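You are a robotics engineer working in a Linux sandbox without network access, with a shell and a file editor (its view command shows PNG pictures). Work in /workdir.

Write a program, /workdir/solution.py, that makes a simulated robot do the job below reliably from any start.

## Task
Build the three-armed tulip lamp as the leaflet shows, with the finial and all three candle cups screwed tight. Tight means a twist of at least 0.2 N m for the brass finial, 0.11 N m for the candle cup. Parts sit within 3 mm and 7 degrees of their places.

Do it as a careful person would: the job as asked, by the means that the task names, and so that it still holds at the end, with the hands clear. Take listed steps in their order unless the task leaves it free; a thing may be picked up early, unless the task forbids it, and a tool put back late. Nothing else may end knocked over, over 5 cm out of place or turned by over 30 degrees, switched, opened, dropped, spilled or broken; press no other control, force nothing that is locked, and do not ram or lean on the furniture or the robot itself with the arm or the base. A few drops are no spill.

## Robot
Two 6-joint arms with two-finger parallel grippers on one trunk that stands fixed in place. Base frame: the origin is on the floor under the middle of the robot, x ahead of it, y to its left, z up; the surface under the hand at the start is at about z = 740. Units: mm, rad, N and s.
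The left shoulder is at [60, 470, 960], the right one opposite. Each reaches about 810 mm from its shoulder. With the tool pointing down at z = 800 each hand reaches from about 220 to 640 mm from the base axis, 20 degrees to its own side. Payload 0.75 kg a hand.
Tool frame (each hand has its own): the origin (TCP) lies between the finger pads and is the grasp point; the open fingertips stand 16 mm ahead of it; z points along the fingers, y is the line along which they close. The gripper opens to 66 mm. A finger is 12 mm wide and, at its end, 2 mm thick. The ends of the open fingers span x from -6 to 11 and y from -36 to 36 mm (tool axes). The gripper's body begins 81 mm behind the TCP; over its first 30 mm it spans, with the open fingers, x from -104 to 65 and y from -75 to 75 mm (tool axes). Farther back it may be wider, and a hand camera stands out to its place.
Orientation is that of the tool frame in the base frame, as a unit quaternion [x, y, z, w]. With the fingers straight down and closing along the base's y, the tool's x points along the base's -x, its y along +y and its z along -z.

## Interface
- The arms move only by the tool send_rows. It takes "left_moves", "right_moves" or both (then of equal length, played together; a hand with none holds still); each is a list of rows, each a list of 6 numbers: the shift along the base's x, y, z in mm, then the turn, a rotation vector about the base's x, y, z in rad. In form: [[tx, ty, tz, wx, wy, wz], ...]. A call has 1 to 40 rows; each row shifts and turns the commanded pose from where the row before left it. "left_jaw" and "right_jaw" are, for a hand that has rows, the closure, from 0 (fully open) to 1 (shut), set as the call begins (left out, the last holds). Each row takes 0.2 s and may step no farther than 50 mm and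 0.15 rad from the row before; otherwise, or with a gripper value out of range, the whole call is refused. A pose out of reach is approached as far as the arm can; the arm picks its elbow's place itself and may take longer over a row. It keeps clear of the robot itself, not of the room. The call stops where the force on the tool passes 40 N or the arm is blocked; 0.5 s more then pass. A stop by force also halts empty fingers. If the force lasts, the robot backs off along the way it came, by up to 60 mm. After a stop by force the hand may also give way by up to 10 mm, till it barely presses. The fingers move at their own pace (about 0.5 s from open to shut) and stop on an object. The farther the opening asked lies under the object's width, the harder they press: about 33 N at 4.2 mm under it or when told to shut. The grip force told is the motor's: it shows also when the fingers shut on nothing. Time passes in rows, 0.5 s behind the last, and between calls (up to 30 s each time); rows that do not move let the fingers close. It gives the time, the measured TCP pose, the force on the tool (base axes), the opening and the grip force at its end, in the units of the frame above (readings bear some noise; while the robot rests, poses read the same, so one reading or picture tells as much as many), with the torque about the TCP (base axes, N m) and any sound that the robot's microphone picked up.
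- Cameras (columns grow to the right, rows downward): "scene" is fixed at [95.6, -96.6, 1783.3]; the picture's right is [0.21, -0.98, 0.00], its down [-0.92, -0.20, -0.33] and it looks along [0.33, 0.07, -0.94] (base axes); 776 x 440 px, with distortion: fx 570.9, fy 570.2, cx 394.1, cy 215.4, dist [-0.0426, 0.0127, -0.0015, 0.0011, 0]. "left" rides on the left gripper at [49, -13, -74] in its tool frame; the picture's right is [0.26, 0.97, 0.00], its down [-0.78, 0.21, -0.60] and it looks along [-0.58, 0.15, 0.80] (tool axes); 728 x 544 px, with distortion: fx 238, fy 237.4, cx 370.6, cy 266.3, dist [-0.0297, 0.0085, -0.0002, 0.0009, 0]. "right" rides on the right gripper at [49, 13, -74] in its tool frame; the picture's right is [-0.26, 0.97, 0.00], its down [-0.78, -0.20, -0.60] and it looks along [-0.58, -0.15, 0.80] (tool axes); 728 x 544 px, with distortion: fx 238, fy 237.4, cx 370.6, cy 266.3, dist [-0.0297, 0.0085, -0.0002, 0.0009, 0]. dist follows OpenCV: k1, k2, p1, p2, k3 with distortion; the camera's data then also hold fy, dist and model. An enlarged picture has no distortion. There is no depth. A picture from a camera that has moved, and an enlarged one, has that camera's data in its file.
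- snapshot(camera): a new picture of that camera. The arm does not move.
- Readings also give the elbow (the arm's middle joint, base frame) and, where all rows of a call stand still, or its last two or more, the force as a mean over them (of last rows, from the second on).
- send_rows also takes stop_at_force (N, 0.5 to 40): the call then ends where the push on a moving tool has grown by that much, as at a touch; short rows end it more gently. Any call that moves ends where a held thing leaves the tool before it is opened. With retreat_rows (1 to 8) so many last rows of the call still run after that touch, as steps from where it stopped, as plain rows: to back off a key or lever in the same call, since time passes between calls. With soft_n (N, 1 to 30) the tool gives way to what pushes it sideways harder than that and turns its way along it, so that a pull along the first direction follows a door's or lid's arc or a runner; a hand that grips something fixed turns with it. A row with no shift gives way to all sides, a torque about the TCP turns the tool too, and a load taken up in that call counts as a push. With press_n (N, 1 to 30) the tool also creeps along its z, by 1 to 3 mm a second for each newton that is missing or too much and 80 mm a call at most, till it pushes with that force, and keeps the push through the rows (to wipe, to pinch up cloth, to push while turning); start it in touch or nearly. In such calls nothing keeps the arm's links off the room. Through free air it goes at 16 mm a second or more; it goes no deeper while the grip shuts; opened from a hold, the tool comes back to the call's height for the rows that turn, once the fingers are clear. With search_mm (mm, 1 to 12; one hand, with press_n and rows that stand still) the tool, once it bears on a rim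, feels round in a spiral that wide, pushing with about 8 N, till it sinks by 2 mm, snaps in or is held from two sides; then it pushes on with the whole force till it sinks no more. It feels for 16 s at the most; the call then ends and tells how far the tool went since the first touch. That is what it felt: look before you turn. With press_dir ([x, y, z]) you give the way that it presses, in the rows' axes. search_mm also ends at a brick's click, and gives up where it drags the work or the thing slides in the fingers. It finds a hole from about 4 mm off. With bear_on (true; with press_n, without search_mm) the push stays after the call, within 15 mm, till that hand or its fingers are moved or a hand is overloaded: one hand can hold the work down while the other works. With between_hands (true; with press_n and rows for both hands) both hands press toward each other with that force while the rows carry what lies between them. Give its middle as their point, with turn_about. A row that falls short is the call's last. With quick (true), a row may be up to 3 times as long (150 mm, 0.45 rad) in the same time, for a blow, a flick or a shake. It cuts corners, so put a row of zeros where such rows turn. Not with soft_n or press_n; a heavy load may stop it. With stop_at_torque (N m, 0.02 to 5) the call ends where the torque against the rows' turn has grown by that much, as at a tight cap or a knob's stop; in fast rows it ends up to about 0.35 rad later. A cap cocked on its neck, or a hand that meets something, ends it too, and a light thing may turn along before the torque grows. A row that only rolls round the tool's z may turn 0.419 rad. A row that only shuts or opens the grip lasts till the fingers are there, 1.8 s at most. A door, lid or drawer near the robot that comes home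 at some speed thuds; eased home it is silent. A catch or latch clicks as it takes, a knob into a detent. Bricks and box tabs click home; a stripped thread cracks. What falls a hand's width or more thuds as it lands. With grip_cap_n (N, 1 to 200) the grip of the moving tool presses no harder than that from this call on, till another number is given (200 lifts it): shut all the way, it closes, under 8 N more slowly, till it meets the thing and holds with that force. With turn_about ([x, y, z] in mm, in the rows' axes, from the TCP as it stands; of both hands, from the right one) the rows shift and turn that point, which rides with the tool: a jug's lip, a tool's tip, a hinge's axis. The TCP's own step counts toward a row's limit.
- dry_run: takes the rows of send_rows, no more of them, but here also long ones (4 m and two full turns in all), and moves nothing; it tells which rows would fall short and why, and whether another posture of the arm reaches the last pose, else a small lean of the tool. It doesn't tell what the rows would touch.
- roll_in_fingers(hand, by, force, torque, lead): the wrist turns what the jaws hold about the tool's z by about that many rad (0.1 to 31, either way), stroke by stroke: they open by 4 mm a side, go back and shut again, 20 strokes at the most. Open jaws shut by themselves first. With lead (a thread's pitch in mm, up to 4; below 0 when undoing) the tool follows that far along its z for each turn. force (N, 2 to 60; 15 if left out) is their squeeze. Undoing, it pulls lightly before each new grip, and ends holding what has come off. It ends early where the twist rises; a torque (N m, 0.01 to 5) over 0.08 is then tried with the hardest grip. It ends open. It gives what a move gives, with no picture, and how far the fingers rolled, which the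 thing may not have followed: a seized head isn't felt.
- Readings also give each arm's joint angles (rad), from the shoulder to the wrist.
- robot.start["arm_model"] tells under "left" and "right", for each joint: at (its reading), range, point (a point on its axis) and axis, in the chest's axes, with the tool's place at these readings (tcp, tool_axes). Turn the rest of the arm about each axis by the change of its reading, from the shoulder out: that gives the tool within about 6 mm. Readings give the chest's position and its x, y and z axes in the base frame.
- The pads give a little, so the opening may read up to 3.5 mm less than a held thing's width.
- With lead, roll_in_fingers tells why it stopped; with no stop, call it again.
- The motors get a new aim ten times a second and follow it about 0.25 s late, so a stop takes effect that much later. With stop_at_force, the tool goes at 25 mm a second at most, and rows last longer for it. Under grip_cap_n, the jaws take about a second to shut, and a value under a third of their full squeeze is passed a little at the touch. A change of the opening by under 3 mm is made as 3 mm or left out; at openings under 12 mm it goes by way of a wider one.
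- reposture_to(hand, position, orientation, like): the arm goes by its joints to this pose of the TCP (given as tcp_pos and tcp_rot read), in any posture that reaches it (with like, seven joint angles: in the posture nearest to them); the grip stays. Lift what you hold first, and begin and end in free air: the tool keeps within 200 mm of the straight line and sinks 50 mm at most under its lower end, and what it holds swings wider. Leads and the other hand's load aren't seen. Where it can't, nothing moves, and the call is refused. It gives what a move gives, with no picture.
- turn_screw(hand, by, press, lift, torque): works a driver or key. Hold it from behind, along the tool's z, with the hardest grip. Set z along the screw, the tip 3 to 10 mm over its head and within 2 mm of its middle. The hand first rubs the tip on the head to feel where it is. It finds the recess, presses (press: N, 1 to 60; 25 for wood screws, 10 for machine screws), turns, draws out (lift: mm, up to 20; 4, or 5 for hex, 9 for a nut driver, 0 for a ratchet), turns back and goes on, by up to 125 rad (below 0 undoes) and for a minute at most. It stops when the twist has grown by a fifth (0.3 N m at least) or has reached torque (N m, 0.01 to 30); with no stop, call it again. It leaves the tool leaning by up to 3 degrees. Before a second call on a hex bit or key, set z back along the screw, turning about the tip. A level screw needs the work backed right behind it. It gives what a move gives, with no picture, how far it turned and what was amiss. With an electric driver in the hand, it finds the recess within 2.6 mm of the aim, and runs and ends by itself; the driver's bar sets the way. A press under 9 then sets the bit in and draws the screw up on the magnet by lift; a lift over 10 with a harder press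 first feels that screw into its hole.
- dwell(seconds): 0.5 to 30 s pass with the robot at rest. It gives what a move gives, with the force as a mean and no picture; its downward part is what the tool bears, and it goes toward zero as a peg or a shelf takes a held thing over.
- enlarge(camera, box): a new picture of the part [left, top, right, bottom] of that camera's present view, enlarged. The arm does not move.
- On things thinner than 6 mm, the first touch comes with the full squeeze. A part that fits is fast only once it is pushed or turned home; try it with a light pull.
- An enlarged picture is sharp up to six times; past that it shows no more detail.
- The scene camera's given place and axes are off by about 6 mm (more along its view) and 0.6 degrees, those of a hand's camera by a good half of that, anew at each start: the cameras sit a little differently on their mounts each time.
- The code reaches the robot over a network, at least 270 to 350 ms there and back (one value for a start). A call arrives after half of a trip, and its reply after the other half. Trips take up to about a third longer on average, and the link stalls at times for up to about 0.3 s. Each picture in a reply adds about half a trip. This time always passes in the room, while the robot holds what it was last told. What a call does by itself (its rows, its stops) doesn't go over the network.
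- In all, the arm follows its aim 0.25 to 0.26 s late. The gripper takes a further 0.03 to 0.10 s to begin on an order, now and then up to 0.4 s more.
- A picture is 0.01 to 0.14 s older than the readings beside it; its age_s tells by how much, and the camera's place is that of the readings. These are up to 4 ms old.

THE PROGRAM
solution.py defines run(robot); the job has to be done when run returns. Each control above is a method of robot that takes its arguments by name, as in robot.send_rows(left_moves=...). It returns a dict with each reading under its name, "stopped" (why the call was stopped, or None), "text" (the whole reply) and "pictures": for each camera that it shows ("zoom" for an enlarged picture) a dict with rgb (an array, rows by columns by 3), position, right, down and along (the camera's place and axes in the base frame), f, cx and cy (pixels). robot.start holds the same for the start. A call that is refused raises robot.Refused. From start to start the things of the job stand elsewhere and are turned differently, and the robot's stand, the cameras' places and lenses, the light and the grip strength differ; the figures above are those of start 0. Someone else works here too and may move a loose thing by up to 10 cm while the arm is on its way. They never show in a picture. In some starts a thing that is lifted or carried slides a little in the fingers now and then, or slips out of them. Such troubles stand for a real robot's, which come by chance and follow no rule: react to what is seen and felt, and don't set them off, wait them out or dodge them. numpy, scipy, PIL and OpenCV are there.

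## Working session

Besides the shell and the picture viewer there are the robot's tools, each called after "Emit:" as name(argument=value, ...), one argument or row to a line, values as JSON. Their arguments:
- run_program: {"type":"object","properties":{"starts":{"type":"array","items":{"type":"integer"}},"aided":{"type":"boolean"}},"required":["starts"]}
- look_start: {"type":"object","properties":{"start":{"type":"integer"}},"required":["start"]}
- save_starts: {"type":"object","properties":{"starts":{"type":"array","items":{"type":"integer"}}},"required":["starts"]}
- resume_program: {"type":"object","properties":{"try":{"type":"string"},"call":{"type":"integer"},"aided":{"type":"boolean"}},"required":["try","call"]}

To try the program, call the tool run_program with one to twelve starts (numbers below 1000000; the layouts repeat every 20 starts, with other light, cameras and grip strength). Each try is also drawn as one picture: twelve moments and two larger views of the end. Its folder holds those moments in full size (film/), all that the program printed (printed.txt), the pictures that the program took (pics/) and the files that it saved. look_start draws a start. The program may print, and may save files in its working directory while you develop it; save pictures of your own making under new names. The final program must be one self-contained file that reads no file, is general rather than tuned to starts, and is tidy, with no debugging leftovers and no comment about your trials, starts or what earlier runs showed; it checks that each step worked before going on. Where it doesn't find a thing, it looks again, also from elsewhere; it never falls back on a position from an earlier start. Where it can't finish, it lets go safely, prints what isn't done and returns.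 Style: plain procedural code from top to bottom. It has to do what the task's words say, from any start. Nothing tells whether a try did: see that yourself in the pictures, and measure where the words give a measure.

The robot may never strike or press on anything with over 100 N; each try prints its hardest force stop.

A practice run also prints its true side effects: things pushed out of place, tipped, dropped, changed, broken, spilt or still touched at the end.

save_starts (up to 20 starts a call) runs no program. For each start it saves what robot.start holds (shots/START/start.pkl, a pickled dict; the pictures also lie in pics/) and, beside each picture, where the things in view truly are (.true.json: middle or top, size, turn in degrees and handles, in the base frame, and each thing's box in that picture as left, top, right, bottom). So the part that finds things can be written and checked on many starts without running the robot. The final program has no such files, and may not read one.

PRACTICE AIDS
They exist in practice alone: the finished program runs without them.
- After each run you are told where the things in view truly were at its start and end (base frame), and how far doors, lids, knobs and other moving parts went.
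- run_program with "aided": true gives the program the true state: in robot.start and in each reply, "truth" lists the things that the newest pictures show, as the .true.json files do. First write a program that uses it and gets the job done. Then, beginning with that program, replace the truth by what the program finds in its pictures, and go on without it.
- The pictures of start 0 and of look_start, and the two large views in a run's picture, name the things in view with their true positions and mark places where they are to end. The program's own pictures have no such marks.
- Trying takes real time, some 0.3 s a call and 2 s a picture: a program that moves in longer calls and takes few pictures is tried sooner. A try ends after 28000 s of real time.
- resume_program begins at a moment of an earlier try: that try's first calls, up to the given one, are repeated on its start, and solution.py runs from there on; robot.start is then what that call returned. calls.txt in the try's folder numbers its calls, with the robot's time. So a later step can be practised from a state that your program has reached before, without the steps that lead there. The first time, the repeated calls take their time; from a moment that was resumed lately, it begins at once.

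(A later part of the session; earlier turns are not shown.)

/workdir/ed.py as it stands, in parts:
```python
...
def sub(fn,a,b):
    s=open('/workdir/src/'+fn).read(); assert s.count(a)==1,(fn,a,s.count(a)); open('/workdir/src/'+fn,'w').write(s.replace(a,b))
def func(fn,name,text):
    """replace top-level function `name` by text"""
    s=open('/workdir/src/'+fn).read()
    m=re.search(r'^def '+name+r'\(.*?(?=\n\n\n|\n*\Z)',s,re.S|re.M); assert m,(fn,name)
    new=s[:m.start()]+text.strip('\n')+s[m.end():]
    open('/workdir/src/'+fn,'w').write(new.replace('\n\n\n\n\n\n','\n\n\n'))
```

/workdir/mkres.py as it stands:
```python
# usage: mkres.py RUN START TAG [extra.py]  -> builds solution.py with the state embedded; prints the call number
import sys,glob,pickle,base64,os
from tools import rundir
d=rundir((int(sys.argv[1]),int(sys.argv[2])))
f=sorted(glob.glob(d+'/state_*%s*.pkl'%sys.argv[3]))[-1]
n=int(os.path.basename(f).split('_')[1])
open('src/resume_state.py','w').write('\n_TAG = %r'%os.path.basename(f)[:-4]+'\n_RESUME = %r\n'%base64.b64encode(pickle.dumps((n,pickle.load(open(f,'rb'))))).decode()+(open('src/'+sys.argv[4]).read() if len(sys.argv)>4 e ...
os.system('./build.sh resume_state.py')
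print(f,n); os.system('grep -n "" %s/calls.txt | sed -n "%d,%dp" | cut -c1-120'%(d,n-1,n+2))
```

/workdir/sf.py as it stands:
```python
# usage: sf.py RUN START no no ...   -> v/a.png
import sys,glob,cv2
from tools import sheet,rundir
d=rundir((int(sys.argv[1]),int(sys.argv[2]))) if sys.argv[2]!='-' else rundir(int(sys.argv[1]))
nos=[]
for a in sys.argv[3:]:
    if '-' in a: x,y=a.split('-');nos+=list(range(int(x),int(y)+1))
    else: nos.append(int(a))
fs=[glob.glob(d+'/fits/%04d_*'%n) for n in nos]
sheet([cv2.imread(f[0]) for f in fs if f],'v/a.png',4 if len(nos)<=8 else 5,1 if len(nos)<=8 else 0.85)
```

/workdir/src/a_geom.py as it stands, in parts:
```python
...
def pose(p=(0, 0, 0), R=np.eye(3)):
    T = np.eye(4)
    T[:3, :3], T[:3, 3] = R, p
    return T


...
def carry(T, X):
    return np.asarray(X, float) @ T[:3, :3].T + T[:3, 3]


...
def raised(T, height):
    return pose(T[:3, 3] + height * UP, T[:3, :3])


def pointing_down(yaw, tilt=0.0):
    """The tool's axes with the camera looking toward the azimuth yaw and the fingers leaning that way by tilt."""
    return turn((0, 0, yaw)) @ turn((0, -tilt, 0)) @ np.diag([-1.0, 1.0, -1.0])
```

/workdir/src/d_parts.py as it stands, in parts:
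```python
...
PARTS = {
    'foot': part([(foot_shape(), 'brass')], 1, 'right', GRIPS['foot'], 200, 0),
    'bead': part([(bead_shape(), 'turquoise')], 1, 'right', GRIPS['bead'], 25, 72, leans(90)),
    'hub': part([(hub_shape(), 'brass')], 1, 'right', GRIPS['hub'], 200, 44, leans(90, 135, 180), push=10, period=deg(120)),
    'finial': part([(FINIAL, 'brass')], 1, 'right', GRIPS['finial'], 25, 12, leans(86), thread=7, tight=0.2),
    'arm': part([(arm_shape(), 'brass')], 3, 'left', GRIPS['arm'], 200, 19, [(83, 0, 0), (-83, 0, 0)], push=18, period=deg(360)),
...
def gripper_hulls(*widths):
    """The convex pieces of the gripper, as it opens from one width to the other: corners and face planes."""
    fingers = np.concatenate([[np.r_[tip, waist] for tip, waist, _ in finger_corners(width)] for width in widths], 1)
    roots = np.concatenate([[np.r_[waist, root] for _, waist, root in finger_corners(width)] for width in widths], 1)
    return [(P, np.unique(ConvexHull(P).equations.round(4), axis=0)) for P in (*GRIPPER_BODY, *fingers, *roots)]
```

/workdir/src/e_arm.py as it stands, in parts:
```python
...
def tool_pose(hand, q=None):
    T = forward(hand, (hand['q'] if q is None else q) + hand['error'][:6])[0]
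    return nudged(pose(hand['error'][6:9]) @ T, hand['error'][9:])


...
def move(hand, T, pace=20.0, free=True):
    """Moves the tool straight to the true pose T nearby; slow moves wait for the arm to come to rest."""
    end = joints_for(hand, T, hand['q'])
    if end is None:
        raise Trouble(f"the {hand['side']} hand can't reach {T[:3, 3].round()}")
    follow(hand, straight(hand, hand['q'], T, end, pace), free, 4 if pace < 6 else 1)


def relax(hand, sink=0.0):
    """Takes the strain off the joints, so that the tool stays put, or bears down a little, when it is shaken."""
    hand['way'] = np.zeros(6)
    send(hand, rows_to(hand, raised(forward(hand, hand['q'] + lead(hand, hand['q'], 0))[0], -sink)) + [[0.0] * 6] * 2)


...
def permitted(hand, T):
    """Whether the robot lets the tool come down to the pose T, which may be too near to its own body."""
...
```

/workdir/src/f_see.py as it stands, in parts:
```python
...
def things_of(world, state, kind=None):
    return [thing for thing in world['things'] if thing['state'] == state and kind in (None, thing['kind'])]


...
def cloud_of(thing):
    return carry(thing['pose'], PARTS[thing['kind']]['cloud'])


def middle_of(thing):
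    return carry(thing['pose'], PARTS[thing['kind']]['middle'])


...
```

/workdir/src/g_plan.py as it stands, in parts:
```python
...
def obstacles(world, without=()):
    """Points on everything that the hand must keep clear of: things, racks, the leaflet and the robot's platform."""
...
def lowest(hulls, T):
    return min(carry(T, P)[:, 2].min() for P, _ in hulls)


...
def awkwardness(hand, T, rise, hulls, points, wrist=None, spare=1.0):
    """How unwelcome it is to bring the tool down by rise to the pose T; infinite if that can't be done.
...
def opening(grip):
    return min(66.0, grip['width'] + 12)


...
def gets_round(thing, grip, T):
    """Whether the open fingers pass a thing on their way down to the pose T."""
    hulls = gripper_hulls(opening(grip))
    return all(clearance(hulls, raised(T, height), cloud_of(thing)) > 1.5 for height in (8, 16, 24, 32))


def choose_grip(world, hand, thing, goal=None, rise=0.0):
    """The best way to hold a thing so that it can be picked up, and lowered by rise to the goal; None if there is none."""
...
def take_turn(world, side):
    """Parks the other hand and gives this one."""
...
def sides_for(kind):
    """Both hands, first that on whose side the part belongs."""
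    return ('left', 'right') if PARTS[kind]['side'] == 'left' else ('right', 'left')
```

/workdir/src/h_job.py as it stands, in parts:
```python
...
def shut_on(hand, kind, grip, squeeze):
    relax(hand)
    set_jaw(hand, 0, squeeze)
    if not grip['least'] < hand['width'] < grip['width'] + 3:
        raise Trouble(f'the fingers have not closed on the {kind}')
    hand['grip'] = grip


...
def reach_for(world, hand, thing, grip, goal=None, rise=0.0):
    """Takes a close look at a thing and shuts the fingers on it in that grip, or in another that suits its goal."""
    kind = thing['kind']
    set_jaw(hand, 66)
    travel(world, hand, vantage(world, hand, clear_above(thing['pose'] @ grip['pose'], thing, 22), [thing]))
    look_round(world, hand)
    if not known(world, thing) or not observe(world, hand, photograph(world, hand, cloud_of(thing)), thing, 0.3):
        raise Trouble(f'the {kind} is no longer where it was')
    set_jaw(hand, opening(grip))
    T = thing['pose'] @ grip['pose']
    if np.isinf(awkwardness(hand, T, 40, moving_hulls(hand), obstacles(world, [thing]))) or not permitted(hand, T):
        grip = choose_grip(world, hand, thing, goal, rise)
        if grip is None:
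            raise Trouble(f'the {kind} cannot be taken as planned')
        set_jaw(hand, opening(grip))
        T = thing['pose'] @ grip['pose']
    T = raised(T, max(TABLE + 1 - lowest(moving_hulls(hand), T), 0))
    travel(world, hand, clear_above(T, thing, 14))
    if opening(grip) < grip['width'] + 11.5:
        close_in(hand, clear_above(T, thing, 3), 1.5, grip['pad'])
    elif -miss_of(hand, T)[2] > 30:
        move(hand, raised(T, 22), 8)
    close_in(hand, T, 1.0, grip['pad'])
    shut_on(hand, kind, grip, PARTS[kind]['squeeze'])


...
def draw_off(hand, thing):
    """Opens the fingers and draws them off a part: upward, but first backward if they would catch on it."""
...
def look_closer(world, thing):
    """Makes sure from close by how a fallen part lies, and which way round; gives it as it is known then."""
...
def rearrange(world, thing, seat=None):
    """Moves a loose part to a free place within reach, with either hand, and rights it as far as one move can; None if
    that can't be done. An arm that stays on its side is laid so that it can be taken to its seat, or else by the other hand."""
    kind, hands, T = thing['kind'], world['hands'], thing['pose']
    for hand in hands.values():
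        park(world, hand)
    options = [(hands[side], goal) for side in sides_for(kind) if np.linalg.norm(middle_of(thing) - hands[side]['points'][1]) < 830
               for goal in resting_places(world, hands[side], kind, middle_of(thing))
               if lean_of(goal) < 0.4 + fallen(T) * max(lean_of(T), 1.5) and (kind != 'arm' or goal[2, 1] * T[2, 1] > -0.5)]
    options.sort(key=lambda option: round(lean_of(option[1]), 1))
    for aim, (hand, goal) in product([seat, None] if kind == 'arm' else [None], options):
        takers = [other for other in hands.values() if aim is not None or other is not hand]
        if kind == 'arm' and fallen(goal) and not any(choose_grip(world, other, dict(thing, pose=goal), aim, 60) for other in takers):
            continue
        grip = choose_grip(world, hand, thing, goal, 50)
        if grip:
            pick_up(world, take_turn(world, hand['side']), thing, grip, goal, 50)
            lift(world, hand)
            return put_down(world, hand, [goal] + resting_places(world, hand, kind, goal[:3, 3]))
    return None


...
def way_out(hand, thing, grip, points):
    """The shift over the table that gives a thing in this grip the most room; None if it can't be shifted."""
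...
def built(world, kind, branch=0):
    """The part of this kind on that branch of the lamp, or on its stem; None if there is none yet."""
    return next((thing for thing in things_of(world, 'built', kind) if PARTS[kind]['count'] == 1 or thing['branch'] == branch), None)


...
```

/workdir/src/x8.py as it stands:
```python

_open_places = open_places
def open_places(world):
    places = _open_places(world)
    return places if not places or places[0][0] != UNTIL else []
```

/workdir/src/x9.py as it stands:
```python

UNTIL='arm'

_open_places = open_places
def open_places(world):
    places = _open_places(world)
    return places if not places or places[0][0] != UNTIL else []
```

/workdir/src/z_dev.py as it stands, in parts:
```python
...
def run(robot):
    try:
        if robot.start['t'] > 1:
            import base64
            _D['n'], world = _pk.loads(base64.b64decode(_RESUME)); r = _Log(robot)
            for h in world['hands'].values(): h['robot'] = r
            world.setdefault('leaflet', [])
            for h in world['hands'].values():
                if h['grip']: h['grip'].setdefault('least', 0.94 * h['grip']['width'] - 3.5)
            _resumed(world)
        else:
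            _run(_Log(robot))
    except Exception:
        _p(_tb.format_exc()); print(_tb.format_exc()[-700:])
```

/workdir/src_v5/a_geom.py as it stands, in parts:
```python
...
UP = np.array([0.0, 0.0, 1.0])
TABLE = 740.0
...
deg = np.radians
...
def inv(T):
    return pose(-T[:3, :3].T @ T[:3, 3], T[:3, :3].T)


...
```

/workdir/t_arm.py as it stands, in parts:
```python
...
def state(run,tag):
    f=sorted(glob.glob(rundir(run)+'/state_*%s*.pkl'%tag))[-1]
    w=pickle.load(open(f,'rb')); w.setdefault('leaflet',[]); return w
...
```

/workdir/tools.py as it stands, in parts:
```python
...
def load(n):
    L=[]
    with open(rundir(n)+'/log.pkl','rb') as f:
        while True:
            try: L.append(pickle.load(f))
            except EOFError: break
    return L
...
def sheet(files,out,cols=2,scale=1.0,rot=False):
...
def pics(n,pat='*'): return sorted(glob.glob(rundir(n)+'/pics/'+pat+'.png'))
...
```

Emit:
resume_program(
  try="030_start39",
  call=246,
  aided=true,
)

```text
start 39: the program ran to its end; ended at 1169 s after 243 calls; force stops 0; side effects: none; picture: runs/031_start39/film.png
truly, at the start (base frame, mm): lamp foot middle [394.0, -140.0, 806.0], turned -69.0 degrees; turquoise bead middle [324.0, -330.0, 754.0], turned -99.0 degrees; lamp hub middle [232.0, -415.0, 756.0], turned -88.0 degrees; lamp arm middle [260.0, 115.0, 782.0], turned -90.0 degrees; drip pan middle [443.0, 13.0, 746.0], turned -53.0 degrees; short candle middle [530.0, 190.0, 780.0], turned -90.0 degrees; tulip shade middle [594.0, -235.0, 790.0], turned -100.0 degrees; lamp arm middle [315.0, 115.0, 782.0], turned -90.0 degrees; drip pan middle [471.0, 142.0, 746.0], turned -106.0 degrees; short candle middle [530.0, 130.0, 780.0], turned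 -90.0 degrees; tulip shade middle [475.0, -405.0, 790.0], turned -63.0 degrees; lamp arm middle [370.0, 115.0, 782.0], turned -90.0 degrees; drip pan middle [447.0, 262.0, 746.0], turned -64.0 degrees; short candle middle [530.0, 70.0, 780.0], turned -90.0 degrees; tulip shade middle [557.0, -547.0, 790.0], turned -98.0 degrees; brass finial middle [342.0, -432.0, 764.0], turned -75.0 degrees
truly, at the end (base frame, mm): lamp foot middle [269.0, -36.0, 806.0], turned -62.0 degrees; turquoise bead middle [269.0, -36.0, 814.0], turned -70.0 degrees; lamp hub middle [274.0, -34.0, 844.0], turned -74.0 degrees; lamp arm middle [260.0, 115.0, 782.0], turned -90.0 degrees; drip pan middle [443.0, 13.0, 746.0], turned -53.0 degrees; short candle middle [530.0, 190.0, 780.0], turned -90.0 degrees; tulip shade middle [594.0, -235.0, 790.0], turned -100.0 degrees; lamp arm middle [315.0, 115.0, 782.0], turned -90.0 degrees; drip pan middle [471.0, 142.0, 746.0], turned -106.0 degrees; short candle middle [530.0, 130.0, 780.0], turned -90.0 degrees; tulip shade middle [475.0, -405.0, 790.0], turned -63.0 degrees; lamp arm middle [370.0, 115.0, 782.0], turned -90.0 degrees; drip pan middle [447.0, 262.0, 746.0], turned -64.0 degrees; short candle middle [530.0, 70.0, 780.0], turned -90.0 degrees; tulip shade middle [557.0, -547.0, 790.0], turned -98.0 degrees; brass finial middle [188.0, -138.0, 752.0], turned -40.0 degrees
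the fingers have not closed on the finial; looking again
there is no way to take the finial; looking again
there is no way to take the finial; looking again
there is no way to take the finial; looking again
there is no way to take the finial; looking again
there is no way to take the finial; looking again
there is no way to take the finial; looking again
missing {} t 1168.4 calls 489 cpu 207
```

```bash
cd /workdir; grep -vE "GRIP|dry" runs/031_start39/dev.txt | awk -F'[][ ]' '$2<300' | tail -42 | cut -c1-170; grep dry runs/031_start39/dev.txt | cut -d']' -f2 | sort | uniq -c | sort -rn | head -4
```

```text
[269 593s]    fit#33 269 finial reach_for z3.9 sh0.71 n154 su1.2 (-1.16 0.38 -0.20)(12 4 -5)
[272 601s]   move r 21 free (206.3 -150.1 796.1) miss (-0.42 0.53 -0.05)(3 -1 -7) F (2 2 5)
[273 603s]   move r 4 free (206.3 -150.1 782.8) miss (0.49 0.10 0.57)(5 -2 -6) F (2 0 6)
[274 605s]   move r 2 free (206.3 -150.1 776.8) miss (-0.43 0.45 0.59)(-0 0 0) F (1 2 4)
[275 607s]   move r 3 free (206.3 -150.1 770.8) miss (-0.67 -0.36 -1.02)(-5 1 2) F (-3 -6 6)
[276 610s]   move r 3 free (206.3 -150.1 765.8) miss (-0.35 -0.94 -0.17)(-5 2 1) F (-3 -4 6)
[277 612s]   move r 3 free (206.3 -150.1 760.8) miss (-0.42 -0.98 -0.18)(-4 3 1) F (-3 -4 6)
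[278 614s]       TRUTH brass finial (191 -134 752) yaw -51.0 tilt 93
[278 614s]   move r 4 free (206.3 -150.1 777.8) miss (1.42 1.00 1.84)(6 -6 -3) F (4 9 -8)
[279 616s]   move r 3 free (206.3 -150.1 770.8) miss (-0.59 0.50 -0.85)(-1 2 -3) F (1 -0 5)
[280 618s]       TRUTH brass finial (191 -133 753) yaw -73.0 tilt 99
[280 618s]   move r 3 free (206.3 -150.1 765.8) miss (-0.05 -0.39 -0.38)(-2 -0 2) F (-4 -6 6)
[281 620s]       TRUTH brass finial (189 -137 752) yaw -41.0 tilt 93
[281 620s]   move r 3 free (206.3 -150.1 760.8) miss (0.30 0.52 1.42)(3 -1 -2) F (-4 -6 5)
[283 623s] TROUBLE the fingers have not closed on the finial
[286 630s]   move r 16 touch (206.0 -150.6 849.4) miss (1.16 1.39 0.18)(1 -0 2) F (-2 -2 -10)
[288 631s]    fit#34 288 finial review z1.0 sh0.49 n150 su4.4 (-22.41 -1.02 -5.46)(36 -5 -1)
[288 631s]    fit#35 288 cup review z1.0 sh0.72 n353 su1.8 (2.92 -2.36 -0.24)(15 12 0)
[289 639s]   move r 20 free (271.2 -41.4 904.9) miss (1.82 2.54 0.98)(8 1 11) F (-6 -16 -2)
[290 639s]    fit#36 290 foot find_lamp z1.0 sh0.62 n388 su0.9 (1.11 0.34 -0.80)(-1 -3 -0)
[290 639s]    fit#37 290 foot find_lamp z1.0 sh0.62 n387 su0.5 (1.12 0.31 -0.82)(-1 -3 -0)
[290 639s]    fit#38 290 hub find_lamp z1.0 sh0.59 n454 su1.2 (-0.13 0.00 -0.64)(-4 0 10)
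[290 639s]    fit#39 290 hub find_lamp z1.0 sh0.59 n450 su0.9 (-0.13 0.02 -0.67)(-3 0 11)
[292 651s]   move r 35 free (195.0 -142.5 809.9) miss (-1.80 -2.00 -1.32)(-4 -1 1) F (2 2 5)
[293 651s]    fit#40 293 finial confirm z1.0 sh0.79 n147 su1.1 (4.14 -1.21 -3.21)(13 -163 1)
[293 651s]    fit#41 293 finial confirm z1.0 sh0.27 n134 su0.4 (2.01 -0.34 -6.00)(-26 -18 -2)
[293 651s]    fit#42 293 finial confirm z1.0 sh0.36 n127 su2.6 (-21.07 -1.09 -13.87)(-100 270 2)
[293 651s]    fit#43 293 finial confirm z1.0 sh0.79 n144 su0.7 (1.75 0.86 -0.09)(72 -84 2)
[293 651s]    fit#44 293 finial confirm z1.0 sh0.78 n145 su1.2 (1.83 -7.04 0.45)(-186 -89 -5)
[294 651s]    fit#45 294 finial confirm z3.3 sh0.66 n148 su2.5 (3.96 -1.89 -3.35)(-27 -110 -4)
[294 651s]    fit#46 294 finial confirm z3.3 sh0.67 n142 su1.2 (4.89 -1.33 -3.33)(7 -163 1)
[294 651s]    fit#47 294 finial confirm z3.3 sh0.13 n159 su1.0 (-1.40 -0.01 -1.75)(1 1 0)
[294 651s]    fit#48 294 finial confirm z3.3 sh0.25 n150 su1.7 (-11.97 2.96 -10.54)(73 65 0)
[294 651s]    fit#49 294 finial confirm z3.3 sh0.67 n144 su1.4 (2.01 -0.96 -0.25)(-8 -59 -0)
[294 651s]    fit#50 294 finial confirm z3.3 sh0.68 n140 su0.6 (2.51 -0.68 -0.23)(4 -82 0)
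[294 651s]    fit#51 294 finial confirm z3.3 sh0.67 n145 su1.4 (2.03 -2.77 -0.60)(-12 -59 -1)
[294 651s]    fit#52 294 finial confirm z3.3 sh0.68 n141 su0.6 (2.55 -2.48 -0.59)(-2 -84 0)
[294 651s] FOUND finial (191 -145 751) lean 89 axis (0.44 0.90 0.02)
[296 666s]   move r 39 free (310.0 -410.0 1000.0) miss (1.47 -0.02 0.17)(-3 8 -2) F (10 4 4)
[297 668s] SHIFT drag right 44.0 (-0.4 0.1 -0.9 202.3 -151.8 758.4) [ 91.92533317 -77.13451316   0.        ]
[298 668s] SHIFT drag right 44.0 (-0.4 0.1 -0.9 196.3 -149.6 761.5) [ 91.92533317 -77.13451316   0.        ]
[299 668s] SHIFT drag right 44.0 (-0.7 0.3 -0.6 200.1 -151.0 760.4) [ 91.92533317 -77.13451316   0.        ]
     13     dry right hand rt: row 3, 4 (row 3: the arm would meet the robot's body; short by 9.0 mm a
     10     dry right hand rt: row 3, 4 (row 3: the arm would meet the robot's body; short by 5.0 mm a
     10     dry every row  
      9     dry right hand rt: row 3, 4 (row 3: the arm would meet the robot's body; short by 11.0 mm 
```

```bash
cd /workdir; grep -E "SHIFT|TRUTH brass" runs/031_start39/dev.txt | head -8 | cut -c1-150; python3 - <<'EOF'
from tools import *
L=load((31,39))
for e in L:
    if e[0] in (271,277,282,283): print(e[0],e[1],{k:v for k,v in e[2].items() if 'moves' not in k},e[3].get('right_grip_width'))
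    if e[0] in (297,299): print(e[3]['text'][:400])
EOF
python3 sf.py 31 39 33 34 2>&1 | tail -1
```

```text
[247 527s]       TRUTH brass finial (192 -136 753) yaw 64.0 tilt 81
[262 572s] SHIFT drag right 44.0 (-0.4 0.1 -0.9 206.1 -150.4 760.8) [ 91.92533317 -77.13451316   0.        ]
[278 614s]       TRUTH brass finial (191 -134 752) yaw -51.0 tilt 93
[280 618s]       TRUTH brass finial (191 -133 753) yaw -73.0 tilt 99
[281 620s]       TRUTH brass finial (189 -137 752) yaw -41.0 tilt 93
[297 668s] SHIFT drag right 44.0 (-0.4 0.1 -0.9 202.3 -151.8 758.4) [ 91.92533317 -77.13451316   0.        ]
[298 668s] SHIFT drag right 44.0 (-0.4 0.1 -0.9 196.3 -149.6 761.5) [ 91.92533317 -77.13451316   0.        ]
[299 668s] SHIFT drag right 44.0 (-0.7 0.3 -0.6 200.1 -151.0 760.4) [ 91.92533317 -77.13451316   0.        ]
271 dry_run {} None
277 send_rows {} 55.9
282 send_rows {} 55.9
283 send_rows {'grip_cap_n': 25, 'right_jaw': 1.0} 47.9
t: 668.5
left_tcp_pos: [308.4, 411.1, 1000.9]
left_tcp_rot: [0.008, 1.0, -0.015, 0.016]
left_ft_force: [0.5, 0.1, -0.5]
left_mean force: [0.06, -0.31, 0.24]
left_wrist_torque: [-0.01, -0.02, 0.02]
left_grip_width: 36.1
left_grip_force: 0.0
left_joint angles: [0.215, -0.347, 0.0, 2.124, 0.023, 1.326, 0.194]
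left_elbow: [15.0, 480.0, 1262.0]
right_tcp_pos: [305.4, -408.8, 999.6]
right_tcp_rot: [-0.0
right hand would fall short: row 4 (row 4: the arm would meet the robot's body; short by 57.0 mm and 0.017 rad; no clear posture reaches the last pose from here; it does with the tool turned by [-0.227, 0.07, 0.105] rad about the base axes)
```

```bash
cd /workdir; cat > e_tmp.py <<'EOF'
from ed import *
func('h_job.py', 'any_grips', '''
def any_grips(thing):
    """Ways for the open fingers to stand astride a fallen thing, however it lies."""
    cloud, middle, pad = cloud_of(thing), middle_of(thing), np.array([3.5, 0, 9])
    for at, yaw, tilt in product([middle, *cloud[::len(cloud) // 7]], deg(np.arange(0, 360, 20)), deg([0, 30, -30, 55, -55])):
        T = pose(at, pointing_down(yaw, tilt)) @ pose(-pad)
        T = raised(T, max(TABLE + 2, middle[2] - 8) - lowest(gripper_hulls(66), T))
        X = carry(inv(T), cloud) - pad
        x, y, z = X[(abs(X[:, 0]) < 14) & (abs(X[:, 1]) < 36) & (X[:, 2] < 10)].T
        if ((abs(x) < 4) & (z < 0)).sum() > 3 and np.ptp(y) < 55:
            yield dict(pose=inv(thing['pose']) @ T @ pose((0, (y.min() + y.max()) / 2, 0)), pad=pad, width=4 * np.ceil(np.ptp(y) / 4 + 1),
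                       least=4, cost=0.1 * (np.linalg.norm(at - middle) + np.ptp(y)))
''')
func('h_job.py', 'drag', '''
def drag(world, thing):
    """Drags a fallen part that can't be picked up as it lies into the open, and gives it as it lies then; None if it can't."""
    points = obstacles(world, [thing])
    options = [(grip['cost'] + awkwardness(hand, T, 60, gripper_hulls(opening(grip)), points), hand, grip, T)
               for grip in any_grips(thing) if gets_round(thing, grip, T := thing['pose'] @ grip['pose']) for hand in world['hands'].values()]
    for cost, hand, grip, T in sorted(options, key=lambda option: option[0])[:50]:
        shift = way_out(hand, thing, grip, points) if np.isfinite(cost) and permitted(hand, pose((-3, 0, 0)) @ T) else None
        if shift is not None:
            reach_for(world, take_turn(world, hand['side']), thing, grip)
            move(hand, pose(shift + 2 * UP) @ tool_pose(hand), 5, free=False)
            relax(hand)
            thing['pose'] = pose(shift) @ thing['pose']
            draw_off(hand, thing)
            return look_closer(world, thing)
    return None
''')
EOF
python3 e_tmp.py; cat > t_drag.py <<'EOF'
from t_arm import *
import rp,time
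def perm(h,T):
    print('   ',h['side'][0],T[:3,3].round(),T[:3,2].round(2), 'wrist',carry(T,(0,0,-130)).round()); perm.n+=1; return False
rp.permitted=perm
rp.park=lambda w,h:None
for run,tag,kind in (((30,39),'recover2','finial'),((30,34),'recover2','arm')):
    w=state(run,tag); t=things_of(w,'loose',kind)[0]; t0=time.time(); perm.n=0
    print(middle_of(t).round(), built(w,'foot')['pose'][:2,3].round(), len(list(any_grips(t))))
    r=drag(w,t); print(perm.n,time.time()-t0)
EOF
python3 t_drag.py | awk 'NR<14 || /^[^ ]/'; python3 mkres.py 30 39 recover1 x9.py
```

```text
[ 196. -143.  754.] [271. -42.] 647
    r [ 204. -140.  762.] [ 0.  0. -1.] wrist [ 204. -140.  892.]
    r [ 203. -142.  762.] [ 0.  0. -1.] wrist [ 203. -142.  892.]
    r [ 212. -151.  760.] [-0.47  0.17 -0.87] wrist [ 273. -173.  873.]
    r [ 206. -149.  764.] [-0.47  0.17 -0.87] wrist [ 267. -171.  877.]
    r [ 212. -151.  760.] [-0.47  0.17 -0.87] wrist [ 273. -173.  873.]
    r [ 200. -147.  760.] [-0.47  0.17 -0.87] wrist [ 261. -169.  873.]
    r [ 206. -149.  764.] [-0.47  0.17 -0.87] wrist [ 267. -171.  877.]
    r [ 194. -144.  764.] [-0.47  0.17 -0.87] wrist [ 255. -167.  877.]
    r [ 204. -149.  760.] [-0.47  0.17 -0.87] wrist [ 266. -171.  873.]
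    r [ 199. -147.  764.] [-0.47  0.17 -0.87] wrist [ 260. -169.  877.]
    r [ 202. -147.  760.] [-0.47  0.17 -0.87] wrist [ 263. -170.  873.]
    r [ 196. -145.  764.] [-0.47  0.17 -0.87] wrist [ 257. -167.  877.]
37 7.342804193496704
[224.  36. 748.] [264. -37.] 494
27 5.5581748485565186
2331 solution.py
245:245 522.9 s send_rows
246:246 524.6 s send_rows
247:247 527.0 s send_rows
248:248 528.5 s send_rows
/workdir/runs/030_start39/state_0246_recover1.pkl 246
```

Emit:
resume_program(
  try="030_start39",
  call=246,
  aided=true,
)

```text
start 39: the program ran to its end; ended at 1934 s after 405 calls; force stops 0; side effects: laleh finial on the floor; picture: runs/032_start39/film.png
truly, at the start (base frame, mm): lamp foot middle [394.0, -140.0, 806.0], turned -69.0 degrees; turquoise bead middle [324.0, -330.0, 754.0], turned -99.0 degrees; lamp hub middle [232.0, -415.0, 756.0], turned -88.0 degrees; lamp arm middle [260.0, 115.0, 782.0], turned -90.0 degrees; drip pan middle [443.0, 13.0, 746.0], turned -53.0 degrees; short candle middle [530.0, 190.0, 780.0], turned -90.0 degrees; tulip shade middle [594.0, -235.0, 790.0], turned -100.0 degrees; lamp arm middle [315.0, 115.0, 782.0], turned -90.0 degrees; drip pan middle [471.0, 142.0, 746.0], turned -106.0 degrees; short candle middle [530.0, 130.0, 780.0], turned -90.0 degrees; tulip shade middle [475.0, -405.0, 790.0], turned -63.0 degrees; lamp arm middle [370.0, 115.0, 782.0], turned -90.0 degrees; drip pan middle [447.0, 262.0, 746.0], turned -64.0 degrees; short candle middle [530.0, 70.0, 780.0], turned -90.0 degrees; tulip shade middle [557.0, -547.0, 790.0], turned -98.0 degrees; brass finial middle [342.0, -432.0, 764.0], turned -75.0 degrees
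truly, at the end (base frame, mm): lamp foot middle [269.0, -36.0, 806.0], turned -62.0 degrees; turquoise bead middle [269.0, -36.0, 814.0], turned -70.0 degrees; lamp hub middle [274.0, -34.0, 844.0], turned -74.0 degrees; lamp arm middle [260.0, 115.0, 782.0], turned -90.0 degrees; drip pan middle [443.0, 13.0, 746.0], turned -53.0 degrees; short candle middle [530.0, 190.0, 780.0], turned -90.0 degrees; tulip shade middle [594.0, -235.0, 790.0], turned -100.0 degrees; lamp arm middle [315.0, 115.0, 782.0], turned -90.0 degrees; drip pan middle [471.0, 142.0, 746.0], turned -106.0 degrees; short candle middle [530.0, 130.0, 780.0], turned -90.0 degrees; tulip shade middle [475.0, -405.0, 790.0], turned -63.0 degrees; lamp arm middle [370.0, 115.0, 782.0], turned -90.0 degrees; drip pan middle [447.0, 262.0, 746.0], turned -64.0 degrees; short candle middle [530.0, 70.0, 780.0], turned -90.0 degrees; tulip shade middle [557.0, -547.0, 790.0], turned -98.0 degrees; candle cup middle [420.0, -322.0, 759.0], turned -120.0 degrees
the fingers have not closed on the finial; looking again
no finial is found; looking again
no finial is found; looking again
no finial is found; looking again
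no finial is found; looking again
no finial is found; looking again
no finial is found; looking again
missing {'finial': 1} t 1934.0 calls 651 cpu 327
```

```bash
cd /workdir; grep -vE "GRIP" runs/032_start39/dev.txt | awk -F'[][ ]' '$2<296 && $2>255' | grep -v confirm | tail -36 | cut -c1-150; python3 - <<'EOF'
from tools import *
f=pics((32,39)); print(len(f))
import re
L=load((32,39)); idx=[e[0] for e in L if e[1] in('snapshot','enlarge')]
f=sorted([x for x in f if not os.path.basename(x).startswith('000_')],key=lambda n:int(os.path.basename(n).split('_')[0]))
sel=[x for x,i in zip(f,idx) if 262<i<300]; print([os.path.basename(s) for s in sel])
sheet(sel[:4],'v/a.png',2,0.8,rot=True)
EOF
```

```text
[272 596s]    dry every row  
[273 598s]   move r 5 free (214.8 -150.4 795.6) miss (-0.06 0.19 0.06)(1 5 4) F (2 3 5)
[274 600s]   move r 4 free (214.8 -150.4 782.5) miss (-0.31 0.22 -0.18)(-0 5 1) F (-6 -8 5)
[275 602s]   move r 3 free (214.8 -150.4 776.5) miss (-0.87 -0.10 0.24)(0 5 3) F (-6 -8 5)
[276 605s]   move r 3 free (214.8 -150.4 770.5) miss (-0.18 -0.44 -0.23)(2 -1 2) F (-5 -8 5)
[277 607s]   move r 3 free (214.8 -150.4 765.5) miss (0.16 -0.26 0.86)(-7 2 -3) F (3 3 4)
[278 609s]   move r 3 free (214.8 -150.4 760.5) miss (-0.72 -0.05 0.61)(-4 1 -6) F (-4 -5 5)
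[280 613s]       TRUTH brass finial (279 -228 13) yaw 53.0 tilt 88
[280 613s] TROUBLE the fingers have not closed on the finial
[281 614s]       TRUTH brass finial (276 -230 13) yaw 47.0 tilt 81
[283 619s]   move r 11 touch (215.9 -149.8 820.3) miss (0.68 1.03 0.79)(-4 -5 -6) F (-1 -2 -9)
[285 620s]    fit#34 285 finial review z1.0 sh0.00 n154 su0.3 (-2.15 -0.17 -0.57)(-0 -0 -0)
[286 629s]   move r 21 free (271.1 -41.4 904.9) miss (0.68 -0.03 -1.17)(1 -3 2) F (-7 -15 -2)
[287 629s]    fit#35 287 foot find_lamp z1.0 sh0.63 n390 su0.8 (0.98 0.05 -0.71)(0 -3 0)
[287 629s]    fit#36 287 foot find_lamp z1.0 sh0.63 n389 su0.4 (1.02 -0.10 -0.65)(-1 -3 -0)
[287 629s]    fit#37 287 hub find_lamp z1.0 sh0.58 n458 su1.1 (0.09 0.07 -0.73)(-4 0 11)
[287 629s]    fit#38 287 hub find_lamp z1.0 sh0.58 n456 su0.6 (0.10 0.09 -0.79)(-4 0 12)
[288 636s]   move r 19 free (360.0 -200.0 960.0) miss (-0.63 0.81 0.62)(-1 5 -7) F (11 12 1)
[289 636s]    fit#39 289 cup review z1.0 sh0.73 n377 su1.0 (1.32 -1.55 -4.72)(-5 -13 -1)
[289 636s]    fit#40 289 shade review z1.0 sh0.61 n384 su0.2 (-0.69 0.50 0.86)(-1 2 -0)
[290 641s]   move r 13 free (300.0 -330.0 960.0) miss (0.45 -1.53 0.24)(-2 -5 0) F (9 7 0)
[291 641s]    fit#41 291 cup review z1.0 sh0.68 n374 su0.9 (7.38 -0.48 -12.49)(-5 -6 0)
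[291 641s]    fit#42 291 cup review z1.0 sh0.69 n370 su1.4 (7.77 -6.18 -13.90)(-25 -11 0)
[291 641s]    fit#43 291 shade review z1.0 sh0.70 n418 su1.0 (0.28 -0.40 0.73)(-4 -2 -0)
[292 648s]   move r 23 free (480.0 -260.0 990.0) miss (1.12 0.98 -0.96)(4 3 3) F (-19 -8 -6)
[293 648s]    fit#44 293 shade review z1.0 sh0.56 n367 su0.3 (0.15 -0.23 0.44)(-0 -1 -0)
[293 648s]    fit#45 293 cup review z1.0 sh0.77 n380 su1.2 (-0.76 -2.12 -11.40)(10 15 -1)
[293 648s]    fit#46 293 shade review z1.0 sh0.60 n379 su1.2 (-0.66 -0.81 0.24)(-4 5 -0)
[293 648s]    fit#47 293 cup review z1.0 sh0.70 n378 su1.4 (-1.58 -8.35 -14.91)(22 7 0)
[294 652s]   move r 12 free (480.0 -460.0 990.8) miss (-1.36 -0.15 0.91)(1 -2 1) F (18 1 3)
[295 652s]    fit#48 295 shade review z1.0 sh0.75 n262 su0.8 (-0.72 -0.25 -0.12)(-9 6 0)
[295 652s]    fit#49 295 cup review z1.0 sh0.72 n391 su2.1 (-0.48 -0.09 -5.19)(4 34 -0)
[295 652s]    fit#50 295 shade review z1.0 sh0.63 n372 su0.5 (-0.56 -0.13 0.95)(-6 1 -1)
[295 652s]    fit#51 295 cup review z1.0 sh0.73 n370 su1.3 (0.42 -4.53 -16.10)(17 5 -0)
[295 652s]    fit#52 295 cup review z1.0 sh0.72 n375 su1.0 (-1.02 2.97 -10.31)(-6 10 -0)
[295 652s]    fit#53 295 shade review z1.0 sh0.62 n415 su1.1 (-1.02 -0.10 1.22)(-2 3 1)
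208
['314_right.png', '315_zoom.png', '331_right.png', '333_right.png', '335_right.png', '337_right.png', '339_right.png', '342_right.png', '344_right.png', '346_right.png']
```

```bash
cd /workdir; cat > e_tmp.py <<'EOF'
from ed import *
func('h_job.py', 'any_grips', '''
def any_grips(thing):
    """Ways for the open fingers to stand astride a fallen thing, however it lies, but not where it tapers and would be squeezed out."""
    cloud, middle, pad = cloud_of(thing), middle_of(thing), np.array([3.5, 0, 9])
    for at, yaw, tilt in product([middle, *cloud[::len(cloud) // 12]], deg(np.arange(0, 360, 20)), deg([0, 30, -30, 55, -55])):
        T = pose(at, pointing_down(yaw, tilt)) @ pose(-pad)
        T = raised(T, max(TABLE + 2, middle[2] - 8) - lowest(gripper_hulls(66), T))
        X = carry(inv(T), cloud) - pad
        x, y, _ = X[(abs(X[:, 0]) < 14) & (abs(X[:, 1]) < 36) & (X[:, 2] < 8)].T
        fore, aft = y[abs(x - 6) < 3], y[abs(x + 6) < 3]
        if min(len(fore), len(aft)) > 2 and np.ptp(y) < 55 and abs(np.ptp(fore) - np.ptp(aft)) < 5:
            yield dict(pose=inv(thing['pose']) @ T @ pose((0, (y.min() + y.max()) / 2, 0)), pad=pad, width=4 * np.ceil(np.ptp(y) / 4 + 1),
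                       least=4, squeeze=6, cost=0.1 * (np.linalg.norm(at - middle) + np.ptp(y)))
''')
sub('h_job.py', "shut_on(hand, kind, grip, PARTS[kind]['squeeze'])", "shut_on(hand, kind, grip, grip.get('squeeze', PARTS[kind]['squeeze']))")
EOF
python3 e_tmp.py; python3 t_drag.py | awk 'NR<14 || /^[^ ]/'; python3 mkres.py 30 39 recover1 x9.py
```

```text
[ 196. -143.  754.] [271. -42.] 354
    r [ 200. -147.  760.] [-0.47  0.17 -0.87] wrist [ 261. -169.  873.]
    r [ 194. -144.  764.] [-0.47  0.17 -0.87] wrist [ 255. -167.  877.]
    r [ 201. -147.  760.] [-0.47  0.17 -0.87] wrist [ 262. -169.  873.]
    r [ 195. -145.  764.] [-0.47  0.17 -0.87] wrist [ 256. -167.  877.]
    r [ 201. -147.  760.] [-0.47  0.17 -0.87] wrist [ 262. -169.  873.]
    r [ 195. -145.  764.] [-0.47  0.17 -0.87] wrist [ 256. -167.  877.]
    r [ 198. -146.  762.] [-0.77  0.28 -0.57] wrist [ 298. -182.  837.]
    r [ 199. -146.  762.] [-0.77  0.28 -0.57] wrist [ 299. -183.  837.]
    r [ 199. -146.  762.] [-0.77  0.28 -0.57] wrist [ 299. -183.  837.]
    r [ 193. -141.  762.] [ 0.  0. -1.] wrist [ 193. -141.  892.]
    r [ 195. -145.  762.] [-0.77  0.28 -0.57] wrist [ 295. -181.  837.]
    r [ 200. -141.  762.] [ 0.  0. -1.] wrist [ 200. -141.  892.]
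12 3.927968978881836
[224.  36. 748.] [264. -37.] 158
12 1.945012092590332
2332 solution.py
245:245 522.9 s send_rows
246:246 524.6 s send_rows
247:247 527.0 s send_rows
248:248 528.5 s send_rows
/workdir/runs/030_start39/state_0246_recover1.pkl 246
```

Emit:
resume_program(
  try="030_start39",
  call=246,
  aided=true,
)

```text
start 39: the program ran to its end; ended at 1097 s after 232 calls; force stops 0; side effects: none; picture: runs/033_start39/film.png
truly, at the start (base frame, mm): lamp foot middle [394.0, -140.0, 806.0], turned -69.0 degrees; turquoise bead middle [324.0, -330.0, 754.0], turned -99.0 degrees; lamp hub middle [232.0, -415.0, 756.0], turned -88.0 degrees; lamp arm middle [260.0, 115.0, 782.0], turned -90.0 degrees; drip pan middle [443.0, 13.0, 746.0], turned -53.0 degrees; short candle middle [530.0, 190.0, 780.0], turned -90.0 degrees; tulip shade middle [594.0, -235.0, 790.0], turned -100.0 degrees; lamp arm middle [315.0, 115.0, 782.0], turned -90.0 degrees; drip pan middle [471.0, 142.0, 746.0], turned -106.0 degrees; short candle middle [530.0, 130.0, 780.0], turned -90.0 degrees; tulip shade middle [475.0, -405.0, 790.0], turned -63.0 degrees; lamp arm middle [370.0, 115.0, 782.0], turned -90.0 degrees; drip pan middle [447.0, 262.0, 746.0], turned -64.0 degrees; short candle middle [530.0, 70.0, 780.0], turned -90.0 degrees; tulip shade middle [557.0, -547.0, 790.0], turned -98.0 degrees; brass finial middle [342.0, -432.0, 764.0], turned -75.0 degrees
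truly, at the end (base frame, mm): lamp foot middle [269.0, -36.0, 806.0], turned -62.0 degrees; turquoise bead middle [269.0, -36.0, 814.0], turned -70.0 degrees; lamp hub middle [274.0, -34.0, 844.0], turned -74.0 degrees; lamp arm middle [260.0, 115.0, 782.0], turned -90.0 degrees; drip pan middle [443.0, 13.0, 746.0], turned -53.0 degrees; short candle middle [530.0, 190.0, 780.0], turned -90.0 degrees; tulip shade middle [594.0, -235.0, 790.0], turned -100.0 degrees; lamp arm middle [315.0, 115.0, 782.0], turned -90.0 degrees; drip pan middle [471.0, 142.0, 746.0], turned -106.0 degrees; short candle middle [530.0, 130.0, 780.0], turned -90.0 degrees; tulip shade middle [475.0, -405.0, 790.0], turned -63.0 degrees; lamp arm middle [370.0, 115.0, 782.0], turned -90.0 degrees; drip pan middle [447.0, 262.0, 746.0], turned -64.0 degrees; short candle middle [530.0, 70.0, 780.0], turned -90.0 degrees; tulip shade middle [557.0, -547.0, 790.0], turned -98.0 degrees; brass finial middle [192.0, -136.0, 753.0], turned 64.0 degrees
there is no way to take the finial; looking again
there is no way to take the finial; looking again
there is no way to take the finial; looking again
there is no way to take the finial; looking again
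there is no way to take the finial; looking again
there is no way to take the finial; looking again
there is no way to take the finial; looking again
missing {} t 1097.2 calls 478 cpu 175
```

```bash
cd /workdir; python3 - <<'EOF'
from tools import *
L=load((33,39))
for e in L:
    if e[1]=='dry_run' and e[0]<278:
        print(e[0],[v[:260] for k,v in e[3].items() if 'fall short' in k])
EOF
grep -E "SHIFT|TROUB|FOUND" runs/033_start39/dev.txt | head -5
```

```text
255 []
263 ["row 3, 4 (row 3: the arm would meet the robot's body; short by 7.0 mm and 0.017 rad; another posture of the arm reaches the last pose)"]
264 ["row 3, 4 (row 3: the arm would meet the robot's body; short by 9.0 mm and 0.07 rad; no clear posture reaches the last pose from here; it does with the tool turned by [-0.227, 0.07, 0.122] rad about the base axes)"]
265 ["row 3, 4 (row 3: the arm would meet the robot's body; short by 5.0 mm and 0.017 rad; another posture of the arm reaches the last pose)"]
266 ["row 3, 4 (row 3: the arm would meet the robot's body; short by 7.0 mm and 0.052 rad; no clear posture reaches the last pose from here; it does with the tool turned by [-0.227, 0.07, 0.122] rad about the base axes)"]
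267 ["row 3, 4 (row 3: the arm would meet the robot's body; short by 6.0 mm and 0.017 rad; another posture of the arm reaches the last pose)"]
268 ["row 3, 4 (row 3: the arm would meet the robot's body; short by 15.0 mm and 0.122 rad; another posture of the arm reaches the last pose)"]
269 ["row 3, 4 (row 3: the arm would meet the robot's body; short by 7.0 mm and 0.052 rad; no clear posture reaches the last pose from here; it does with the tool turned by [-0.227, 0.07, 0.122] rad about the base axes)"]
270 ["row 3, 4 (row 3: the arm would meet the robot's body; short by 13.0 mm and 0.105 rad; another posture of the arm reaches the last pose)"]
271 ["row 3, 4 (row 3: the arm would meet the robot's body; short by 13.0 mm and 0.105 rad; another posture of the arm reaches the last pose)"]
272 ["row 4 (row 4: the arm would meet the robot's body; short by 58.0 mm and 0.017 rad; no clear posture reaches the last pose from here; it does with the tool turned by [-0.384, 0.349, -0.017] rad about the base axes)"]
273 ["row 3, 4 (row 3: the arm would meet the robot's body; short by 21.0 mm and 0.157 rad; another posture of the arm reaches the last pose)"]
274 ["row 4 (row 4: the arm would meet the robot's body; short by 40.0 mm and 0.0 rad; no clear posture reaches the last pose from here; it does with the tool turned by [-0.017, 0.262, 0.0] rad about the base axes)"]
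[252 531s] FOUND finial (196 -143 753) lean 82 axis (0.45 0.88 0.14)
[258 551s] FOUND finial (196 -143 754) lean 80 axis (0.46 0.87 0.18)
[274 572s] TROUBLE there is no way to take the finial
[284 605s] FOUND finial (195 -144 753) lean 81 axis (0.46 0.87 0.16)
[298 623s] TROUBLE there is no way to take the finial
```

```bash
cd /workdir; (echo; echo "UNTIL='pan'"; cat src/x8.py; cat <<'EOF'
_recover2 = recover
def recover(world, n):
    if n > 3: raise SystemExit
    _recover2(world, n)
EOF
) > src/x9.py; sed -i 's/    except Exception:\n        _p(_tb/XX/' src/z_dev.py; sed -i 's/^    except Exception:$/    except (Exception, SystemExit):/' src/z_dev.py; python3 mkres.py 30 34 recover1 x9.py
```

```text
2336 solution.py
479:479 987.9 s send_rows
480:480 989.7 s send_rows
481:481 991.1 s send_rows
482:482 992.5 s send_rows
/workdir/runs/030_start34/state_0480_recover1.pkl 480
```

Emit:
resume_program(
  try="030_start34",
  call=480,
  aided=true,
)

```text
start 34: the program ran to its end; ended at 1506 s after 431 calls; force stops 0; side effects: none; picture: runs/034_start34/film.png
truly, at the start (base frame, mm): lamp foot middle [442.0, -123.0, 806.0], turned -63.0 degrees; turquoise bead middle [311.0, -342.0, 754.0], turned -81.0 degrees; lamp hub middle [295.0, -430.0, 756.0], turned -77.0 degrees; lamp arm middle [260.0, 115.0, 782.0], turned -90.0 degrees; drip pan middle [459.0, 41.0, 746.0], turned -76.0 degrees; short candle middle [530.0, 190.0, 780.0], turned -90.0 degrees; tulip shade middle [541.0, -295.0, 790.0], turned -55.0 degrees; lamp arm middle [315.0, 115.0, 782.0], turned -90.0 degrees; drip pan middle [470.0, 141.0, 746.0], turned -104.0 degrees; short candle middle [530.0, 130.0, 780.0], turned -90.0 degrees; tulip shade middle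 [534.0, -404.0, 790.0], turned -56.0 degrees; lamp arm middle [370.0, 115.0, 782.0], turned -90.0 degrees; drip pan middle [405.0, 266.0, 746.0], turned -119.0 degrees; short candle middle [530.0, 70.0, 780.0], turned -90.0 degrees; tulip shade middle [530.0, -501.0, 790.0], turned -98.0 degrees; brass finial middle [262.0, -521.0, 764.0], turned -108.0 degrees
truly, at the end (base frame, mm): lamp foot middle [265.0, -38.0, 806.0], turned -67.0 degrees; turquoise bead middle [265.0, -39.0, 814.0], turned -127.0 degrees; lamp hub middle [262.0, -34.0, 844.0], turned 41.0 degrees; lamp arm middle [246.0, -95.0, 854.0], turned -109.0 degrees; drip pan middle [459.0, 41.0, 746.0], turned -76.0 degrees; short candle middle [530.0, 190.0, 780.0], turned -90.0 degrees; tulip shade middle [541.0, -295.0, 790.0], turned -55.0 degrees; lamp arm middle [323.0, -27.0, 854.0], turned 11.0 degrees; drip pan middle [470.0, 141.0, 746.0], turned -104.0 degrees; short candle middle [530.0, 130.0, 780.0], turned -90.0 degrees; tulip shade middle [534.0, -404.0, 790.0], turned -56.0 degrees; lamp arm middle [226.0, 6.0, 854.0], turned 131.0 degrees; drip pan middle [405.0, 266.0, 746.0], turned -119.0 degrees; short candle middle [530.0, 70.0, 780.0], turned -90.0 degrees; tulip shade middle [530.0, -501.0, 790.0], turned -98.0 degrees; brass finial middle [265.0, -38.0, 884.0], turned 55.0 degrees
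missing {} t 1506.0 calls 911 cpu 126
```

```bash
cd /workdir; grep -E "SHIFT|TROUB|FOUND|PUT|REACHED|BUILT" runs/034_start34/dev.txt | cut -c1-150; grep -c dry runs/034_start34/dev.txt; ls runs | tail -3; python3 mkres.py 30 37 0627_recover1 x9.py
```

```text
[486 995s] FOUND arm (223 37 748) lean 96 axis (-0.56 0.82 -0.11)
[492 1016s] BUILT arm 1 True True (0.31 0.05 0.13)(1 5 -2)
[495 1020s] BUILT arm 2 True True (0.16 0.06 0.05)(2 3 -4)
[500 1032s] FOUND arm (223 36 748) lean 97 axis (-0.56 0.82 -0.12)
[767 1052s] SHIFT drag right 24.0 (0.0 0.0 -1.0 246.4 69.6 758.0) None
[768 1052s] SHIFT drag right 24.0 (0.0 0.0 -1.0 246.2 70.6 758.0) None
[769 1052s] SHIFT drag left 32.0 (0.0 0.0 -1.0 250.5 72.5 758.0) [22.5        38.97114317  0.        ]
[796 1248s] FOUND arm (246 77 747) lean 83 axis (-0.39 0.91 0.12)
[845 1365s] FOUND arm (265 274 747) lean 83 axis (0.70 0.71 0.12)
[845 1365s] PUT arm (265 274 747) lean 83
[886 1448s] REACHED arm 0 0.6 True (-0.33 1.10 -0.68)(6 5 -5)
[894 1460s] BUILT arm 0 True True (0.07 0.14 0.07)(4 2 -4)
[901 1475s] BUILT arm 1 True True (0.27 0.08 0.14)(1 5 -2)
[903 1484s] BUILT arm 2 True True (0.15 0.04 0.09)(2 5 -2)
[906 1492s] BUILT arm 0 True True (0.15 0.22 0.08)(0 4 -5)
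291
032_start39
033_start39
034_start34
2336 solution.py
626:626 1516.7 s enlarge
627:627 1517.8 s snapshot
628:628 1528.7 s send_rows
629:629 1529.0 s snapshot
/workdir/runs/030_start37/state_0627_recover1.pkl 627
```

```bash
cd /workdir; cat > e_tmp.py <<'EOF'
from ed import *
sub('h_job.py', "for side in sides_for(kind) if np.linalg.norm(middle_of(thing) - hands[side]['points'][1]) < 830\n", "for side in sides_for(kind) if choose_grip(world, hands[side], thing)\n")
EOF
python3 e_tmp.py; python3 mkres.py 30 37 0627_recover1 x9.py | tail -1
```

```text
/workdir/runs/030_start37/state_0627_recover1.pkl 627
```

Emit:
resume_program(
  try="030_start37",
  call=627,
  aided=true,
)

```text
start 37: the program ran to its end; ended at 2001 s after 191 calls; force stops 0; side effects: none; picture: runs/035_start37/film.png
truly, at the start (base frame, mm): lamp foot middle [429.0, -45.0, 806.0], turned -74.0 degrees; turquoise bead middle [403.0, -214.0, 754.0], turned -62.0 degrees; lamp hub middle [331.0, -361.0, 756.0], turned -89.0 degrees; lamp arm middle [260.0, 165.0, 782.0], turned -90.0 degrees; drip pan middle [468.0, 101.0, 746.0], turned -81.0 degrees; short candle middle [530.0, 240.0, 780.0], turned -90.0 degrees; tulip shade middle [525.0, -215.0, 790.0], turned -109.0 degrees; lamp arm middle [315.0, 165.0, 782.0], turned -90.0 degrees; drip pan middle [469.0, 183.0, 746.0], turned -94.0 degrees; short candle middle [530.0, 180.0, 780.0], turned -90.0 degrees; tulip shade middle [493.0, -345.0, 790.0], turned -95.0 degrees; lamp arm middle [370.0, 165.0, 782.0], turned -90.0 degrees; drip pan middle [492.0, 317.0, 746.0], turned -55.0 degrees; short candle middle [530.0, 120.0, 780.0], turned -90.0 degrees; tulip shade middle [583.0, -354.0, 790.0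], turned -78.0 degrees; brass finial middle [228.0, -395.0, 764.0], turned -70.0 degrees
truly, at the end (base frame, mm): lamp foot middle [274.0, -51.0, 806.0], turned -103.0 degrees; turquoise bead middle [274.0, -50.0, 814.0], turned -141.0 degrees; lamp hub middle [270.0, -47.0, 844.0], turned 41.0 degrees; lamp arm middle [235.0, -6.0, 854.0], turned 131.0 degrees; drip pan middle [468.0, 101.0, 746.0], turned -81.0 degrees; short candle middle [530.0, 240.0, 780.0], turned -90.0 degrees; tulip shade middle [525.0, -215.0, 790.0], turned -109.0 degrees; lamp arm middle [255.0, -107.0, 854.0], turned -109.0 degrees; drip pan middle [469.0, 183.0, 746.0], turned -94.0 degrees; short candle middle [530.0, 180.0, 780.0], turned -90.0 degrees; tulip shade middle [493.0, -345.0, 790.0], turned -95.0 degrees; lamp arm middle [332.0, -40.0, 854.0], turned 11.0 degrees; drip pan middle [492.0, 317.0, 746.0], turned -55.0 degrees; short candle middle [530.0, 120.0, 780.0], turned -90.0 degrees; tulip shade middle [583.0, -354.0, 790.0], turned -78.0 degrees; brass finial middle [274.0, -51.0, 884.0], turned 103.0 degrees
missing {} t 2001.3 calls 818 cpu 79
```

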